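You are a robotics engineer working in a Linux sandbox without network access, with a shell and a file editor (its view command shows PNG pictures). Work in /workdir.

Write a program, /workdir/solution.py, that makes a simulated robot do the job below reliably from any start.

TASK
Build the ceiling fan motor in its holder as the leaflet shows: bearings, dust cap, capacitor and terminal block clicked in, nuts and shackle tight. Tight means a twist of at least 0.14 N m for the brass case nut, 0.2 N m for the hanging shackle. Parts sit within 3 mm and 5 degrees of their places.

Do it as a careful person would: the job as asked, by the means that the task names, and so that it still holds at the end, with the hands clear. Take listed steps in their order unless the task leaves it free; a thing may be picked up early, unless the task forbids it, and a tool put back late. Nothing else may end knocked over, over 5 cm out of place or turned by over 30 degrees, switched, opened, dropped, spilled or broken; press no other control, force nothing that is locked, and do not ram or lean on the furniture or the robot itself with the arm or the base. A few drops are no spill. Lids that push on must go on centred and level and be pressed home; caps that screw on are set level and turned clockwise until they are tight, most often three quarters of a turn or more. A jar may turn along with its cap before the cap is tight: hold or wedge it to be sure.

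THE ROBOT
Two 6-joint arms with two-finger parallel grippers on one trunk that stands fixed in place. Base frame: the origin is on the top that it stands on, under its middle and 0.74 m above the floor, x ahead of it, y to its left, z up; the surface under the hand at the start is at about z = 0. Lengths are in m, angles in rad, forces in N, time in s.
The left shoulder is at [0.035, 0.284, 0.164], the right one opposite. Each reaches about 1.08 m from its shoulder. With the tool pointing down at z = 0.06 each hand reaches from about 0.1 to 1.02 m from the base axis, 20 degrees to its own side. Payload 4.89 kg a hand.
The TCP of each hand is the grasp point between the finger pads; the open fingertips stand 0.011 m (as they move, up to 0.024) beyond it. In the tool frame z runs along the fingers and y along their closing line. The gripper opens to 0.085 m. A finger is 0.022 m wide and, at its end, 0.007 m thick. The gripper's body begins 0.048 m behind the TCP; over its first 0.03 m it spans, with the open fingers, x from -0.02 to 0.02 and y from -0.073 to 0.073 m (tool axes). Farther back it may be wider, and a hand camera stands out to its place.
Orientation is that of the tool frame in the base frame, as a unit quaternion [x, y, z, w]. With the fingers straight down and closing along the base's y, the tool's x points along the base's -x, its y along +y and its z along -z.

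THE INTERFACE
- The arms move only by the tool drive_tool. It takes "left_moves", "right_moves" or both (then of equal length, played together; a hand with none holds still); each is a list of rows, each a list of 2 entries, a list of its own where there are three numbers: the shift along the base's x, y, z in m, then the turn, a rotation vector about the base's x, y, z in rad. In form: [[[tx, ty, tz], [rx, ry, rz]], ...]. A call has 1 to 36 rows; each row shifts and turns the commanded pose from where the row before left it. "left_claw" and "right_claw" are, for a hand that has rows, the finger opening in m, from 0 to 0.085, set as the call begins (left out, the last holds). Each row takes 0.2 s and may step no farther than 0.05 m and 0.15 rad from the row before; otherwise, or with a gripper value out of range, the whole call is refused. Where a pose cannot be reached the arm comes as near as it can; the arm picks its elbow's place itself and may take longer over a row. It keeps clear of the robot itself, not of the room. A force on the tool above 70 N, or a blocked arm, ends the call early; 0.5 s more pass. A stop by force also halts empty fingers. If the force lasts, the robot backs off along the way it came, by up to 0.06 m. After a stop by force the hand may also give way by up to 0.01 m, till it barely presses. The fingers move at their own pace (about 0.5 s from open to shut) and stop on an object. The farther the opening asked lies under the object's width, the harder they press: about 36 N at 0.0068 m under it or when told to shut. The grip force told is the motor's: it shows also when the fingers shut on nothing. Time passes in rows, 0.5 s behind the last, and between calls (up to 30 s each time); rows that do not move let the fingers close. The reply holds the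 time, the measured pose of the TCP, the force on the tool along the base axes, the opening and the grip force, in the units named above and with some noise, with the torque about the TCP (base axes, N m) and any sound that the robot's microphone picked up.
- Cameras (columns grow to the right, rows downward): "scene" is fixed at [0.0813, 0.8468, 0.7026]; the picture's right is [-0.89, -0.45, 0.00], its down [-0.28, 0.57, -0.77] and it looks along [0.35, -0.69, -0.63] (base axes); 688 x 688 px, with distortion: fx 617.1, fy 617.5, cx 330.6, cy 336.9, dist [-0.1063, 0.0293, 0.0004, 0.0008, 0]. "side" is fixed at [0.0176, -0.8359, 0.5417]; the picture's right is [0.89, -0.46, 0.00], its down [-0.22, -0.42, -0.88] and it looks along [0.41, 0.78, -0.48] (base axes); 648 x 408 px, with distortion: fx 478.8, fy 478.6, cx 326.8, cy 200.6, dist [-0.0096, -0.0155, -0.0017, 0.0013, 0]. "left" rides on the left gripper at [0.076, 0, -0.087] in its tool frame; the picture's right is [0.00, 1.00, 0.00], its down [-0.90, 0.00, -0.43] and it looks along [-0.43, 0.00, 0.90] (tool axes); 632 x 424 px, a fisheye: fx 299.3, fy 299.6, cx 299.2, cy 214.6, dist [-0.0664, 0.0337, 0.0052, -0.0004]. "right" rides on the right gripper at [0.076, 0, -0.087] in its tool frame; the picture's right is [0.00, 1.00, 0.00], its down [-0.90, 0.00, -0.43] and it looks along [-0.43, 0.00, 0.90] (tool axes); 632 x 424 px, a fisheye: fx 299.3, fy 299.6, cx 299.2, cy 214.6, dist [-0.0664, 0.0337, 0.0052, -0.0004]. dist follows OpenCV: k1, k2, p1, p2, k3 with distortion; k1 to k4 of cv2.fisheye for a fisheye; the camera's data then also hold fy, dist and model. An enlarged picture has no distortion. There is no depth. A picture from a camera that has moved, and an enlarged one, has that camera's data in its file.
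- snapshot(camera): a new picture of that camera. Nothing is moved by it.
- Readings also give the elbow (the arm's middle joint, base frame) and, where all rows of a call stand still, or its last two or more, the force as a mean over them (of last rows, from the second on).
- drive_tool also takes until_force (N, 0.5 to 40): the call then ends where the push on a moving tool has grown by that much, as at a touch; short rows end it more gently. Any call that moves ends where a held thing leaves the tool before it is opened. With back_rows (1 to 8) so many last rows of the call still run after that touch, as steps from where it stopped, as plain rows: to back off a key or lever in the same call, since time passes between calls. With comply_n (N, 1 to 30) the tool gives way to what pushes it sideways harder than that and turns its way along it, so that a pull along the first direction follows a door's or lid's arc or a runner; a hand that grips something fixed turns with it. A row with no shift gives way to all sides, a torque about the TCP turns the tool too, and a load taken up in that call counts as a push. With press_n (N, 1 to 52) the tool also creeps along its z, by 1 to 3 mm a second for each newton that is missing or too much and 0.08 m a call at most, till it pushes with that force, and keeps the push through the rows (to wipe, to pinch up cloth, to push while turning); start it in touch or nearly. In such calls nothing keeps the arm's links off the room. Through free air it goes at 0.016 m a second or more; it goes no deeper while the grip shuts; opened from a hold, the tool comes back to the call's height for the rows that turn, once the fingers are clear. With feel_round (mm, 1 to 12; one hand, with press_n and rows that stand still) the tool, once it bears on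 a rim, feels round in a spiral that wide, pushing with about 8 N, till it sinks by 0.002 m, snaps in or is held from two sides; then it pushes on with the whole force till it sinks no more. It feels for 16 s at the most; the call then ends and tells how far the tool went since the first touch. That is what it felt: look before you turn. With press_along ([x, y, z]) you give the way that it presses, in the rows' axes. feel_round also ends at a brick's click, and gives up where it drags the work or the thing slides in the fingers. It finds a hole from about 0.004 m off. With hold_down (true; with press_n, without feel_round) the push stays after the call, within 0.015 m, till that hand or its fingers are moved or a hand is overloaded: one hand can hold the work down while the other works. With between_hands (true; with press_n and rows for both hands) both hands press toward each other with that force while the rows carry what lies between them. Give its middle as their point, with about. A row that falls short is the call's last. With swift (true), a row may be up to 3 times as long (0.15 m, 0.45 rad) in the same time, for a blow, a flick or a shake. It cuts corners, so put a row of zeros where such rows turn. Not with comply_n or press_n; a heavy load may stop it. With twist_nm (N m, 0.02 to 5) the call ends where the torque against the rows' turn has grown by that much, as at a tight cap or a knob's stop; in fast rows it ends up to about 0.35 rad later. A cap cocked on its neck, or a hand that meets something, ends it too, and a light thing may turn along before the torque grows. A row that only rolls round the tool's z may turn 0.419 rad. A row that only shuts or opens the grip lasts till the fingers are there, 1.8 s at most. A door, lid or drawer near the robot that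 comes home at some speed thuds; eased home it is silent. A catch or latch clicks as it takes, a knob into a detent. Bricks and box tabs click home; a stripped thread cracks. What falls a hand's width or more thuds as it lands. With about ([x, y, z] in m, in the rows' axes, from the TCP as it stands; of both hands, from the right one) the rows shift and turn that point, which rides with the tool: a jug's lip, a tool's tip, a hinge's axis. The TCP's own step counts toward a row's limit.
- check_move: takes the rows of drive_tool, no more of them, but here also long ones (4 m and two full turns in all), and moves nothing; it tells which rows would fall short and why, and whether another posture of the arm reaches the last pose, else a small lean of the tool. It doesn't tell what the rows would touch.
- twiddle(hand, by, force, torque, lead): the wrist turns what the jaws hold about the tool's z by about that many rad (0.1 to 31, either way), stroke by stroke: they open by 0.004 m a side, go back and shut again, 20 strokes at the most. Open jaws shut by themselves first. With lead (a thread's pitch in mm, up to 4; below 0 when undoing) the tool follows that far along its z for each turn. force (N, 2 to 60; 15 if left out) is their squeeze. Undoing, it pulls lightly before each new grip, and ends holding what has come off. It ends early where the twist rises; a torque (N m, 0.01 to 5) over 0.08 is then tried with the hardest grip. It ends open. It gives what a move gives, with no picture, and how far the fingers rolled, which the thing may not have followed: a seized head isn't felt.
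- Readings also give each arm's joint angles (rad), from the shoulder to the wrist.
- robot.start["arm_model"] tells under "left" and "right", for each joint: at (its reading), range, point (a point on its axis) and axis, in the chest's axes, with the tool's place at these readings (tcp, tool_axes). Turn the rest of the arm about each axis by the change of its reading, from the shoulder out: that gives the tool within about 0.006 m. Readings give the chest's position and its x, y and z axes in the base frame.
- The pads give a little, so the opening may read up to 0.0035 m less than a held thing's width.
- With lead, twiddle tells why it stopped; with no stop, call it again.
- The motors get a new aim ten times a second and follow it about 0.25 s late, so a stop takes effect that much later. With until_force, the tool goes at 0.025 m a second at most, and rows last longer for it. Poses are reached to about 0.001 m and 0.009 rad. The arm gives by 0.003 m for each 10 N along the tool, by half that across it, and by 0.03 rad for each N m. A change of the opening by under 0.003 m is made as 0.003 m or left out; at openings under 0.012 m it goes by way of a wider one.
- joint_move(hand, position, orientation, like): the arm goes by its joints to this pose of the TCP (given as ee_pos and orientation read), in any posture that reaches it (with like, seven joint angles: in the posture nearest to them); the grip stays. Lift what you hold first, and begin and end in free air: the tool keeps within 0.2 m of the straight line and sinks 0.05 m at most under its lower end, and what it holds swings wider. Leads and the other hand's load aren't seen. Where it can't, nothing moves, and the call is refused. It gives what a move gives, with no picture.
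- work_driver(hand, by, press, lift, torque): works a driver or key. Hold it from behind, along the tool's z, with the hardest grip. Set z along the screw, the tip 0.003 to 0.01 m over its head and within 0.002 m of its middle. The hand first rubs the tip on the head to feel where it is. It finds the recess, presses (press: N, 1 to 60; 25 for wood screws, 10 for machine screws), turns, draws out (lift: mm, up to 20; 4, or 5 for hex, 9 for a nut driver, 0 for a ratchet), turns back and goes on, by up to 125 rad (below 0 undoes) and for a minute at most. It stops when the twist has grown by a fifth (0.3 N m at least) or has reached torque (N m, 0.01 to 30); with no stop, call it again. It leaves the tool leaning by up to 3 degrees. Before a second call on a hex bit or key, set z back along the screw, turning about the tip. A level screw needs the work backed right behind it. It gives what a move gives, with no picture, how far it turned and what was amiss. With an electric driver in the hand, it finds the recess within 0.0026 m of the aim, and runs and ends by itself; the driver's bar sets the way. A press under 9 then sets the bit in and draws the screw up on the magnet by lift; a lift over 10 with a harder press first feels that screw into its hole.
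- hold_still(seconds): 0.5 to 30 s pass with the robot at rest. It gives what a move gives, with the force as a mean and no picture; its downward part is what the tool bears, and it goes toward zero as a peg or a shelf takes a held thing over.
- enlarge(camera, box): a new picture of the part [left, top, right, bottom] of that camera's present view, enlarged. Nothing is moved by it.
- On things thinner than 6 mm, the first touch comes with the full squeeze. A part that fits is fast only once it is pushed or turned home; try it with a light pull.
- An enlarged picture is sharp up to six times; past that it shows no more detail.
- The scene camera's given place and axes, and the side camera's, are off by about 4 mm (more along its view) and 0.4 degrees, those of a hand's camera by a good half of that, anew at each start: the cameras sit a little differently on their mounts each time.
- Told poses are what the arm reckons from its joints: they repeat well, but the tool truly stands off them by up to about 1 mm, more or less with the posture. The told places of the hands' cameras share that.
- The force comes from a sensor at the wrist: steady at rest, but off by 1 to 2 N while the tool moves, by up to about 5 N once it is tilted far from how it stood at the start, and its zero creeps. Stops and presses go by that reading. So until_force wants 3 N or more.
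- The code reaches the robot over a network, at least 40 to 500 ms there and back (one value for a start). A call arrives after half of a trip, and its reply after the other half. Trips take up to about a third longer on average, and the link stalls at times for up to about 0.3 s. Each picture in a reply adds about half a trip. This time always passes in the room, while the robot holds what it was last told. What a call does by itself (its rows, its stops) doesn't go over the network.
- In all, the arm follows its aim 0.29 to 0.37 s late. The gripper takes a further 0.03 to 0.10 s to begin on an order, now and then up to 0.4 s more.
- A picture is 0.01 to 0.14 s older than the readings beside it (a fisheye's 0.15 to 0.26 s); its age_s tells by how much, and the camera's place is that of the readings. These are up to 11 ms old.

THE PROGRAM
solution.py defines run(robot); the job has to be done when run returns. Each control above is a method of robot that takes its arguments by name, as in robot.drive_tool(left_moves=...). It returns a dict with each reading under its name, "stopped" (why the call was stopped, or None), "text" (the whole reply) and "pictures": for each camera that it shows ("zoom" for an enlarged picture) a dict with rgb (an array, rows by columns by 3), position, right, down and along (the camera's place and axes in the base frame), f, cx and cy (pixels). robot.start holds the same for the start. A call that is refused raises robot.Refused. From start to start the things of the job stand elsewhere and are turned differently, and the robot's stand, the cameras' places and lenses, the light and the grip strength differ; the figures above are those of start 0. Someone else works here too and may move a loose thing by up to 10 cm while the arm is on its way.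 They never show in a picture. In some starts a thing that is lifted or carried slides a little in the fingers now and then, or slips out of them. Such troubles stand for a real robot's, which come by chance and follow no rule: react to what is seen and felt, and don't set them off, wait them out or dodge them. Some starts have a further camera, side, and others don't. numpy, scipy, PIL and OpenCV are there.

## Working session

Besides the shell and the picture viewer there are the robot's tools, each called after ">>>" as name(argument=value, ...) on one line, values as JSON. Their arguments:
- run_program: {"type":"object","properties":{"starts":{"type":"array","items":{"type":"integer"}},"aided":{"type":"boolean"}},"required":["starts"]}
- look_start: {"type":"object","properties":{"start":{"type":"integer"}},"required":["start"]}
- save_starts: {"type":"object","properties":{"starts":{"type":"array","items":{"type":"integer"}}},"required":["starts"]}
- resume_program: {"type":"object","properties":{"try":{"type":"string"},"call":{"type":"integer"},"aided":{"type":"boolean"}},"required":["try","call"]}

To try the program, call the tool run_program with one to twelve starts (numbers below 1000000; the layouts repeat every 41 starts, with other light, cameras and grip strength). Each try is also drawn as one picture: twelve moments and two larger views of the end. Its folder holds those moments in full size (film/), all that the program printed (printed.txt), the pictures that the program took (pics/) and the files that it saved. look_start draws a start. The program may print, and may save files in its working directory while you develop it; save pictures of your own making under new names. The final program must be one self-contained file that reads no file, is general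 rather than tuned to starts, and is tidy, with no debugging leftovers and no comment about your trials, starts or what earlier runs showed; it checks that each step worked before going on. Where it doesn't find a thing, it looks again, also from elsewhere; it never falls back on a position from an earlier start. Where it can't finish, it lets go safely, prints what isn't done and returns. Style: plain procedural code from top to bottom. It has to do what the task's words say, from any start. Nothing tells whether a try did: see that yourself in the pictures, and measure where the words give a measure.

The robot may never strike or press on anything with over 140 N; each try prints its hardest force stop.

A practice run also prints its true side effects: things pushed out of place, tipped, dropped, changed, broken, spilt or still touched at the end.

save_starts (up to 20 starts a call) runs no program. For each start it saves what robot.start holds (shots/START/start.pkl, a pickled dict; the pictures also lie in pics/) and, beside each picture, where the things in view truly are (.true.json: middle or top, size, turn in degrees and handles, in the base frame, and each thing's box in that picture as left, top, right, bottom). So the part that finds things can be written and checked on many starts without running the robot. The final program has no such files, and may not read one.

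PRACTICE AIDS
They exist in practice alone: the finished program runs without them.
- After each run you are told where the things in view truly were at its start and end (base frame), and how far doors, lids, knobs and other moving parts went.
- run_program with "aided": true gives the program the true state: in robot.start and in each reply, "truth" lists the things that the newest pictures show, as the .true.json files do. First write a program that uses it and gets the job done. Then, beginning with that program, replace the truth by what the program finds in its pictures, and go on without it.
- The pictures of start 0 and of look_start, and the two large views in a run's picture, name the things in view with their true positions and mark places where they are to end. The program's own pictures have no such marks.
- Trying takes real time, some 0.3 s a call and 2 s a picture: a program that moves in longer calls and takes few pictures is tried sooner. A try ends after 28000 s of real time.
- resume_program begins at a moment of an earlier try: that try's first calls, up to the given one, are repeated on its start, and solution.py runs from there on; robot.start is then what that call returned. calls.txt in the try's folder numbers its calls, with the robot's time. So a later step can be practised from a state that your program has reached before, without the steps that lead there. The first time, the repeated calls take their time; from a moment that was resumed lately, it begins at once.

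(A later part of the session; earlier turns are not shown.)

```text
truly, at the end (base frame, m): bright rotor ring middle [0.365, -0.02, 0.044], turned 118.0 degrees; rewound stator middle [0.365, -0.019, 0.099], turned -88.0 degrees; brass spacer middle [0.365, -0.019, 0.067], turned 157.0 degrees; small copper-brown cover middle [0.366, -0.019, 0.063], turned 29.0 degrees; case washer middle [0.439, -0.021, 0.05], turned 177.0 degrees; case washer middle [0.328, -0.081, 0.05], turned 52.0 degrees; case washer middle [0.33, 0.045, 0.05], turned -56.0 degrees; blue carrier plate middle [0.366, -0.019, 0.108], turned 141.0 degrees; black rubber sleeve middle [0.365, -0.02, 0.135], turned -133.0 degrees; copper-brown canopy middle [0.365, -0.02, 0.128], turned 169.0 degrees; red-sealed bearing middle [0.365, -0.02, 0.026], turned -54.0 degrees; brass case nut middle [0.327, -0.082, 0.065], turned -143.0 degrees; brass case nut middle [0.438, -0.021, 0.065], turned 7.0 degrees; brass case nut middle [0.33, 0.044, 0.065], turned -127.0 degrees; blue-sealed bearing middle [0.366, -0.019, 0.08], turned 179.0 degrees; steel dust cap middle [0.366, -0.019, 0.082], turned -36.0 degrees
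The red bearing is fitted.
The rotor ring is fitted.
The stator is fitted.
The spacer is fitted.
The cover is fitted.
The washer is fitted.
The washer is fitted.
The washer is fitted.
The nut is fitted, tight at 0.22 N m.
The nut is fitted, tight at 0.20 N m.
The nut is fitted, tight at 0.21 N m.
The blue bearing is fitted.
A step went wrong: the right hand stopped on its way: a held thing left the tool.
The dust cap is fitted.
A step went wrong: the left hand stopped on its way: a held thing left the tool.
The carrier plate is fitted.
The terminal block is fitted.
The capacitor is fitted.
The sleeve is fitted.
The canopy is fitted.
A step went wrong: the right hand stopped on its way: a held thing left the tool.
The shackle is fitted, tight at 0.30 N m.

start 49: the program ran to its end; ended at 2543 s after 1125 calls; force stops 0; side effects: none; picture: runs/052_start49/film.png
truly, at the start (base frame, m): bright rotor ring middle [0.42, 0.26, 0.01], turned 85.0 degrees; rewound stator middle [0.44, -0.299, 0.082], turned -84.0 degrees; brass spacer middle [0.243, -0.432, 0.007], turned 81.0 degrees; small copper-brown cover middle [0.419, 0.087, 0.019], turned -98.0 degrees; case washer middle [0.434, -0.407, 0.021], turned -88.0 degrees; case washer middle [0.435, -0.453, 0.021], turned -88.0 degrees; case washer middle [0.437, -0.499, 0.021], turned -88.0 degrees; blue carrier plate middle [0.241, 0.164, 0.014], turned -105.0 degrees; black rubber sleeve middle [0.183, -0.376, 0.026], turned -85.0 degrees; copper-brown canopy middle [0.193, 0.022, 0.034], turned 139.0 degrees; red-sealed bearing middle [0.181, -0.173, 0.005], turned -40.0 degrees; brass case nut middle [0.482, -0.212, 0.01], turned -7.0 degrees; brass case nut middle [0.216, -0.092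, 0.014], turned -11.0 degrees; brass case nut middle [0.225, -0.246, 0.01], turned -167.0 degrees; blue-sealed bearing middle [0.193, -0.081, 0.006], turned 57.0 degrees; steel dust cap middle [0.182, -0.396, 0.006], turned -106.0 degrees
truly, at the end (base frame, m): bright rotor ring middle [0.366, -0.119, 0.044], turned 144.0 degrees; rewound stator middle [0.366, -0.119, 0.099], turned -160.0 degrees; brass spacer middle [0.366, -0.119, 0.067], turned -120.0 degrees; small copper-brown cover middle [0.366, -0.119, 0.063], turned -91.0 degrees; case washer middle [0.439, -0.12, 0.05], turned 155.0 degrees; case washer middle [0.328, -0.181, 0.05], turned 48.0 degrees; case washer middle [0.33, -0.055, 0.05], turned -57.0 degrees; blue carrier plate middle [0.366, -0.119, 0.108], turned 72.0 degrees; black rubber sleeve middle [0.366, -0.12, 0.135], turned -122.0 degrees; copper-brown canopy middle [0.366, -0.12, 0.128], turned -117.0 degrees; red-sealed bearing middle [0.365, -0.119, 0.026], turned -34.0 degrees; brass case nut middle [0.438, -0.12, 0.065], turned -41.0 degrees; brass case nut middle [0.33, -0.055, 0.065], turned 10.0 degrees; brass case nut middle [0.328, -0.182, 0.065], turned -19.0 degrees; blue-sealed bearing middle [0.366, -0.119, 0.08], turned -7.0 degrees; steel dust cap middle [0.366, -0.119, 0.082], turned -92.0 degrees
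The red bearing is fitted.
The rotor ring is fitted.
A step went wrong: the stator has left the fingers.
The stator is fitted.
The spacer is fitted.
The cover is fitted.
The washer is fitted.
The washer is fitted.
The washer is fitted.
The nut is fitted, tight at 0.23 N m.
A step went wrong: the right hand stopped on its way: a held thing left the tool.
The nut is fitted, tight at 0.22 N m.
The nut is fitted, tight at 0.22 N m.
A step went wrong: the blue bearing has left the fingers.
A step went wrong: drive_tool was refused: row 1 steps farther than a row can; nothing moved.
The blue bearing is fitted.
The dust cap is fitted.
The carrier plate is fitted.
The terminal block is fitted.
A step went wrong: the left hand stopped on its way: a held thing left the tool.
A step went wrong: the left hand stopped on its way: stopped in row 9 (left hand): the held thing left the tool; the commanded pose is now the measured one.
The capacitor is fitted.
The sleeve is fitted.
The canopy is fitted.
The shackle is fitted, tight at 0.29 N m.

start 50: the program ran to its end; ended at 2606 s after 1104 calls; force stops 0; side effects: none; picture: runs/052_start50/film.png
truly, at the start (base frame, m): bright rotor ring middle [0.551, 0.431, 0.01], turned 164.0 degrees; rewound stator middle [0.408, -0.129, 0.082], turned -87.0 degrees; brass spacer middle [0.419, -0.044, 0.007], turned -77.0 degrees; small copper-brown cover middle [0.39, 0.23, 0.019], turned -90.0 degrees; case washer middle [0.388, -0.246, 0.021], turned -90.0 degrees; case washer middle [0.388, -0.292, 0.021], turned -90.0 degrees; case washer middle [0.388, -0.338, 0.021], turned -90.0 degrees; blue carrier plate middle [0.341, 0.406, 0.014], turned -100.0 degrees; black rubber sleeve middle [0.296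, -0.25, 0.009], turned 99.0 degrees; copper-brown canopy middle [0.23, 0.273, 0.034], turned 92.0 degrees; red-sealed bearing middle [0.11, -0.001, 0.005], turned 149.0 degrees; brass case nut middle [0.561, -0.244, 0.01], turned 34.0 degrees; brass case nut middle [0.415, -0.403, 0.01], turned 92.0 degrees; brass case nut middle [0.216, -0.371, 0.01], turned 55.0 degrees; blue-sealed bearing middle [0.516, -0.271, 0.006], turned 136.0 degrees; steel dust cap middle [0.103, -0.072, 0.006], turned -28.0 degrees
truly, at the end (base frame, m): bright rotor ring middle [0.315, 0.031, 0.044], turned -168.0 degrees; rewound stator middle [0.315, 0.031, 0.099], turned 130.0 degrees; brass spacer middle [0.315, 0.031, 0.067], turned 112.0 degrees; small copper-brown cover middle [0.315, 0.031, 0.063], turned -91.0 degrees; case washer middle [0.388, 0.029, 0.05], turned 10.0 degrees; case washer middle [0.28, 0.095, 0.05], turned 107.0 degrees; case washer middle [0.277, -0.031, 0.05], turned -113.0 degrees; blue carrier plate middle [0.315, 0.031, 0.108], turned 156.0 degrees; black rubber sleeve middle [0.315, 0.03, 0.135], turned -157.0 degrees; copper-brown canopy middle [0.315, 0.031, 0.128], turned -95.0 degrees; red-sealed bearing middle [0.315, 0.031, 0.026], turned -64.0 degrees; brass case nut middle [0.279, 0.095, 0.065], turned 170.0 degrees; brass case nut middle [0.388, 0.03, 0.065], turned -9.0 degrees; brass case nut middle [0.277, -0.032, 0.065], turned 157.0 degrees; blue-sealed bearing middle [0.315, 0.031, 0.08], turned -155.0 degrees; steel dust cap middle [0.315, 0.031, 0.082], turned 38.0 degrees
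A step went wrong: the right hand stopped on its way: a held thing left the tool.
The red bearing is fitted.
The rotor ring is fitted.
The stator is fitted.
A step went wrong: the right hand stopped on its way: a held thing left the tool.
The spacer is fitted.
The cover is fitted.
The washer is fitted.
The washer is fitted.
The washer is fitted.
The nut is fitted, tight at 0.19 N m.
The nut is fitted, tight at 0.21 N m.
A step went wrong: the right hand stopped on its way: stopped in row 5 (right hand): the held thing left the tool; the commanded pose is now the measured one.
The nut is fitted, tight at 0.19 N m.
The blue bearing is fitted.
The dust cap is fitted.
The carrier plate is fitted.
The terminal block is fitted.
The capacitor is fitted.
A step went wrong: the left hand stopped on its way: a held thing left the tool.
The sleeve is fitted.
The canopy is fitted.
The shackle is fitted, tight at 0.29 N m.

start 54: the program ran to its end; ended at 2528 s after 1027 calls; force stops 0; side effects: none; picture: runs/052_start54/film.png
truly, at the start (base frame, m): bright rotor ring middle [0.628, 0.313, 0.01], turned 29.0 degrees; rewound stator middle [0.466, -0.193, 0.082], turned -88.0 degrees; brass spacer middle [0.512, -0.281, 0.012], turned 123.0 degrees; small copper-brown cover middle [0.411, 0.185, 0.019], turned -81.0 degrees; case washer middle [0.438, -0.309, 0.021], turned -90.0 degrees; case washer middle [0.438, -0.355, 0.021], turned -90.0 degrees; case washer middle [0.438, -0.401, 0.021], turned -90.0 degrees; blue carrier plate middle [0.191, 0.273, 0.014], turned -100.0 degrees; black rubber sleeve middle [0.276, -0.278, 0.014], turned 55.0 degrees; copper-brown canopy middle [0.161, 0.028, 0.034], turned 74.0 degrees; red-sealed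 bearing middle [0.228, -0.313, 0.005], turned -8.0 degrees; brass case nut middle [0.295, -0.192, 0.01], turned 128.0 degrees; brass case nut middle [0.322, -0.353, 0.01], turned -21.0 degrees; brass case nut middle [0.363, -0.453, 0.01], turned 38.0 degrees; blue-sealed bearing middle [0.48, -0.098, 0.006], turned 8.0 degrees; steel dust cap middle [0.575, -0.337, 0.006], turned 131.0 degrees
truly, at the end (base frame, m): bright rotor ring middle [0.365, -0.019, 0.044], turned 34.0 degrees; rewound stator middle [0.365, -0.019, 0.099], turned -132.0 degrees; brass spacer middle [0.365, -0.019, 0.067], turned -149.0 degrees; small copper-brown cover middle [0.365, -0.019, 0.063], turned -91.0 degrees; case washer middle [0.439, -0.02, 0.05], turned 179.0 degrees; case washer middle [0.328, -0.082, 0.05], turned 50.0 degrees; case washer middle [0.33, 0.045, 0.05], turned -43.0 degrees; blue carrier plate middle [0.365, -0.02, 0.108], turned 46.0 degrees; black rubber sleeve middle [0.365, -0.019, 0.135], turned -47.0 degrees; copper-brown canopy middle [0.365, -0.02, 0.128], turned -69.0 degrees; red-sealed bearing middle [0.365, -0.019, 0.026], turned -167.0 degrees; brass case nut middle [0.33, 0.045, 0.065], turned -7.0 degrees; brass case nut middle [0.328, -0.082, 0.065], turned 43.0 degrees; brass case nut middle [0.438, -0.021, 0.065], turned -94.0 degrees; blue-sealed bearing middle [0.365, -0.019, 0.08], turned 77.0 degrees; steel dust cap middle [0.365, -0.019, 0.083], turned -59.0 degrees
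The red bearing is fitted.
The rotor ring is fitted.
A step went wrong: the right hand stopped on its way: a held thing left the tool.
The stator is fitted.
The spacer is fitted.
The cover is fitted.
The washer is fitted.
The washer is fitted.
The washer is fitted.
The nut is fitted, tight at 0.22 N m.
The nut is fitted, tight at 0.23 N m.
The nut is fitted, tight at 0.24 N m.
The blue bearing is fitted.
The dust cap is fitted.
A step went wrong: the left hand stopped on its way: a held thing left the tool.
The carrier plate is fitted.
The terminal block is fitted.
The capacitor is fitted.
The sleeve is fitted.
The canopy is fitted.
A step went wrong: the shackle has slid in the fingers.
The shackle is fitted, tight at 0.29 N m.

start 55: the program ran to its end; ended at 3033 s after 1113 calls; force stops 0; side effects: none; picture: runs/052_start55/film.png
truly, at the start (base frame, m): bright rotor ring middle [0.472, 0.394, 0.01], turned -172.0 degrees; rewound stator middle [0.454, -0.186, 0.082], turned -77.0 degrees; brass spacer middle [0.125, -0.267, 0.007], turned 121.0 degrees; small copper-brown cover middle [0.382, 0.178, 0.019], turned -91.0 degrees; case washer middle [0.448, -0.346, 0.021], turned -98.0 degrees; case washer middle [0.442, -0.391, 0.021], turned -98.0 degrees; case washer middle [0.435, -0.437, 0.021], turned -98.0 degrees; blue carrier plate middle [0.177, 0.267, 0.014], turned -96.0 degrees; black rubber sleeve middle [0.334, -0.188, 0.014], turned -153.0 degrees; copper-brown canopy middle [0.208, 0.054, 0.034], turned 6.0 degrees; red-sealed bearing middle [0.135, -0.219, 0.005], turned 59.0 degrees; brass case nut middle [0.259, -0.324, 0.01], turned -12.0 degrees; brass case nut middle [0.588, -0.355, 0.01], turned 105.0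 degrees; brass case nut middle [0.165, -0.102, 0.01], turned 150.0 degrees; blue-sealed bearing middle [0.187, -0.078, 0.006], turned -93.0 degrees; steel dust cap middle [0.583, -0.387, 0.006], turned -44.0 degrees
truly, at the end (base frame, m): bright rotor ring middle [0.365, -0.019, 0.044], turned 166.0 degrees; rewound stator middle [0.365, -0.019, 0.099], turned 68.0 degrees; brass spacer middle [0.365, -0.019, 0.067], turned 134.0 degrees; small copper-brown cover middle [0.366, -0.019, 0.063], turned -91.0 degrees; case washer middle [0.328, -0.081, 0.05], turned 59.0 degrees; case washer middle [0.33, 0.045, 0.05], turned -54.0 degrees; case washer middle [0.439, -0.019, 0.05], turned 1.0 degrees; blue carrier plate middle [0.366, -0.019, 0.108], turned -174.0 degrees; black rubber sleeve middle [0.365, -0.019, 0.136], turned -65.0 degrees; copper-brown canopy middle [0.341, -0.004, 0.15], turned 6.0 degrees; red-sealed bearing middle [0.365, -0.019, 0.026], turned 111.0 degrees; brass case nut middle [0.328, -0.081, 0.065], turned -16.0 degrees; brass case nut middle [0.329, 0.045, 0.065], turned 145.0 degrees; brass case nut middle [0.438, -0.019, 0.065], turned 42.0 degrees; blue-sealed bearing middle [0.365, -0.019, 0.08], turned -40.0 degrees; steel dust cap middle [0.365, -0.019, 0.081], turned 158.0 degrees
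The red bearing is fitted.
The rotor ring is fitted.
A step went wrong: the stator has left the fingers.
The stator is fitted.
The spacer is fitted.
The cover is fitted.
The washer is fitted.
The washer is fitted.
The washer is fitted.
A step went wrong: the nut has been moved.
The nut is fitted, tight at 0.22 N m.
The nut is fitted, tight at 0.23 N m.
The nut is fitted, tight at 0.23 N m.
The blue bearing is fitted.
The dust cap is fitted.
The carrier plate is fitted.
The terminal block is fitted.
A step went wrong: the left hand stopped on its way: a held thing left the tool.
The capacitor is fitted.
The sleeve is fitted.
A step went wrong: the right hand stopped on its way: a held thing left the tool.
A step went wrong: the right hand stopped on its way: None.
A step went wrong: the right hand stopped on its way: None.
A step went wrong: the shaft cannot be made out.
A step went wrong: the shaft cannot be made out.

start 59: the program ran to its end; ended at 2581 s after 1086 calls; force stops 0; side effects: none; picture: runs/052_start59/film.png
truly, at the start (base frame, m): bright rotor ring middle [0.492, 0.343, 0.01], turned -6.0 degrees; rewound stator middle [0.649, -0.345, 0.078], turned 107.0 degrees; brass spacer middle [0.378, -0.392, 0.019], turned -71.0 degrees; small copper-brown cover middle [0.425, 0.173, 0.019], turned -90.0 degrees; case washer middle [0.431, -0.295, 0.021], turned -92.0 degrees; case washer middle [0.429, -0.341, 0.021], turned -92.0 degrees; case washer middle [0.428, -0.387, 0.021], turned -92.0 degrees; blue carrier plate middle [0.263, 0.275, 0.014], turned 43.0 degrees; black rubber sleeve middle [0.371, -0.349, 0.026], turned -167.0 degrees; copper-brown canopy middle [0.161, 0.102, 0.034], turned 61.0 degrees;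 red-sealed bearing middle [0.299, -0.279, 0.005], turned 16.0 degrees; brass case nut middle [0.476, -0.022, 0.01], turned 136.0 degrees; brass case nut middle [0.322, -0.345, 0.01], turned -29.0 degrees; brass case nut middle [0.233, -0.422, 0.01], turned 115.0 degrees; blue-sealed bearing middle [0.238, -0.055, 0.006], turned -41.0 degrees; steel dust cap middle [0.377, -0.479, 0.006], turned -94.0 degrees
truly, at the end (base frame, m): bright rotor ring middle [0.365, -0.02, 0.044], turned 70.0 degrees; rewound stator middle [0.365, -0.02, 0.099], turned -20.0 degrees; brass spacer middle [0.365, -0.02, 0.067], turned 141.0 degrees; small copper-brown cover middle [0.365, -0.02, 0.063], turned 29.0 degrees; case washer middle [0.438, -0.022, 0.05], turned -172.0 degrees; case washer middle [0.327, -0.082, 0.05], turned 67.0 degrees; case washer middle [0.331, 0.044, 0.05], turned 127.0 degrees; blue carrier plate middle [0.366, -0.02, 0.108], turned -157.0 degrees; black rubber sleeve middle [0.365, -0.02, 0.135], turned 67.0 degrees; copper-brown canopy middle [0.365, -0.02, 0.128], turned -129.0 degrees; red-sealed bearing middle [0.365, -0.02, 0.026], turned -21.0 degrees; brass case nut middle [0.327, -0.082, 0.065], turned -41.0 degrees; brass case nut middle [0.438, -0.022, 0.065], turned -50.0 degrees; brass case nut middle [0.33, 0.044, 0.065], turned -127.0 degrees; blue-sealed bearing middle [0.365, -0.02, 0.08], turned 148.0 degrees; steel dust cap middle [0.365, -0.02, 0.082], turned -57.0 degrees
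The red bearing is fitted.
The rotor ring is fitted.
The stator is fitted.
The spacer is fitted.
The cover is fitted.
The washer is fitted.
The washer is fitted.
The washer is fitted.
The nut is fitted, tight at 0.21 N m.
The nut is fitted, tight at 0.20 N m.
The nut is fitted, tight at 0.20 N m.
The blue bearing is fitted.
The dust cap is fitted.
The carrier plate is fitted.
The terminal block is fitted.
The capacitor is fitted.
The sleeve is fitted.
The canopy is fitted.
A step went wrong: the right hand stopped on its way: a held thing left the tool.
The shackle is fitted, tight at 0.32 N m.
```

```bash
cd /workdir; wc -l src/*.py; ls runs | tail -20
```

```text
   190 src/10_arm.py
   158 src/20_shapes.py
   228 src/30_sight.py
   213 src/35_find.py
   363 src/40_move.py
   358 src/50_look.py
   244 src/60_grip.py
   169 src/70_handle.py
   428 src/80_fit.py
   209 src/90_job.py
  2560 total
051_start45
051_start46
051_start47
051_start48
051_start49
051_start50
051_start51
051_start53
052_start41
052_start43
052_start44
052_start45
052_start46
052_start47
052_start48
052_start49
052_start50
052_start54
052_start55
052_start59
```

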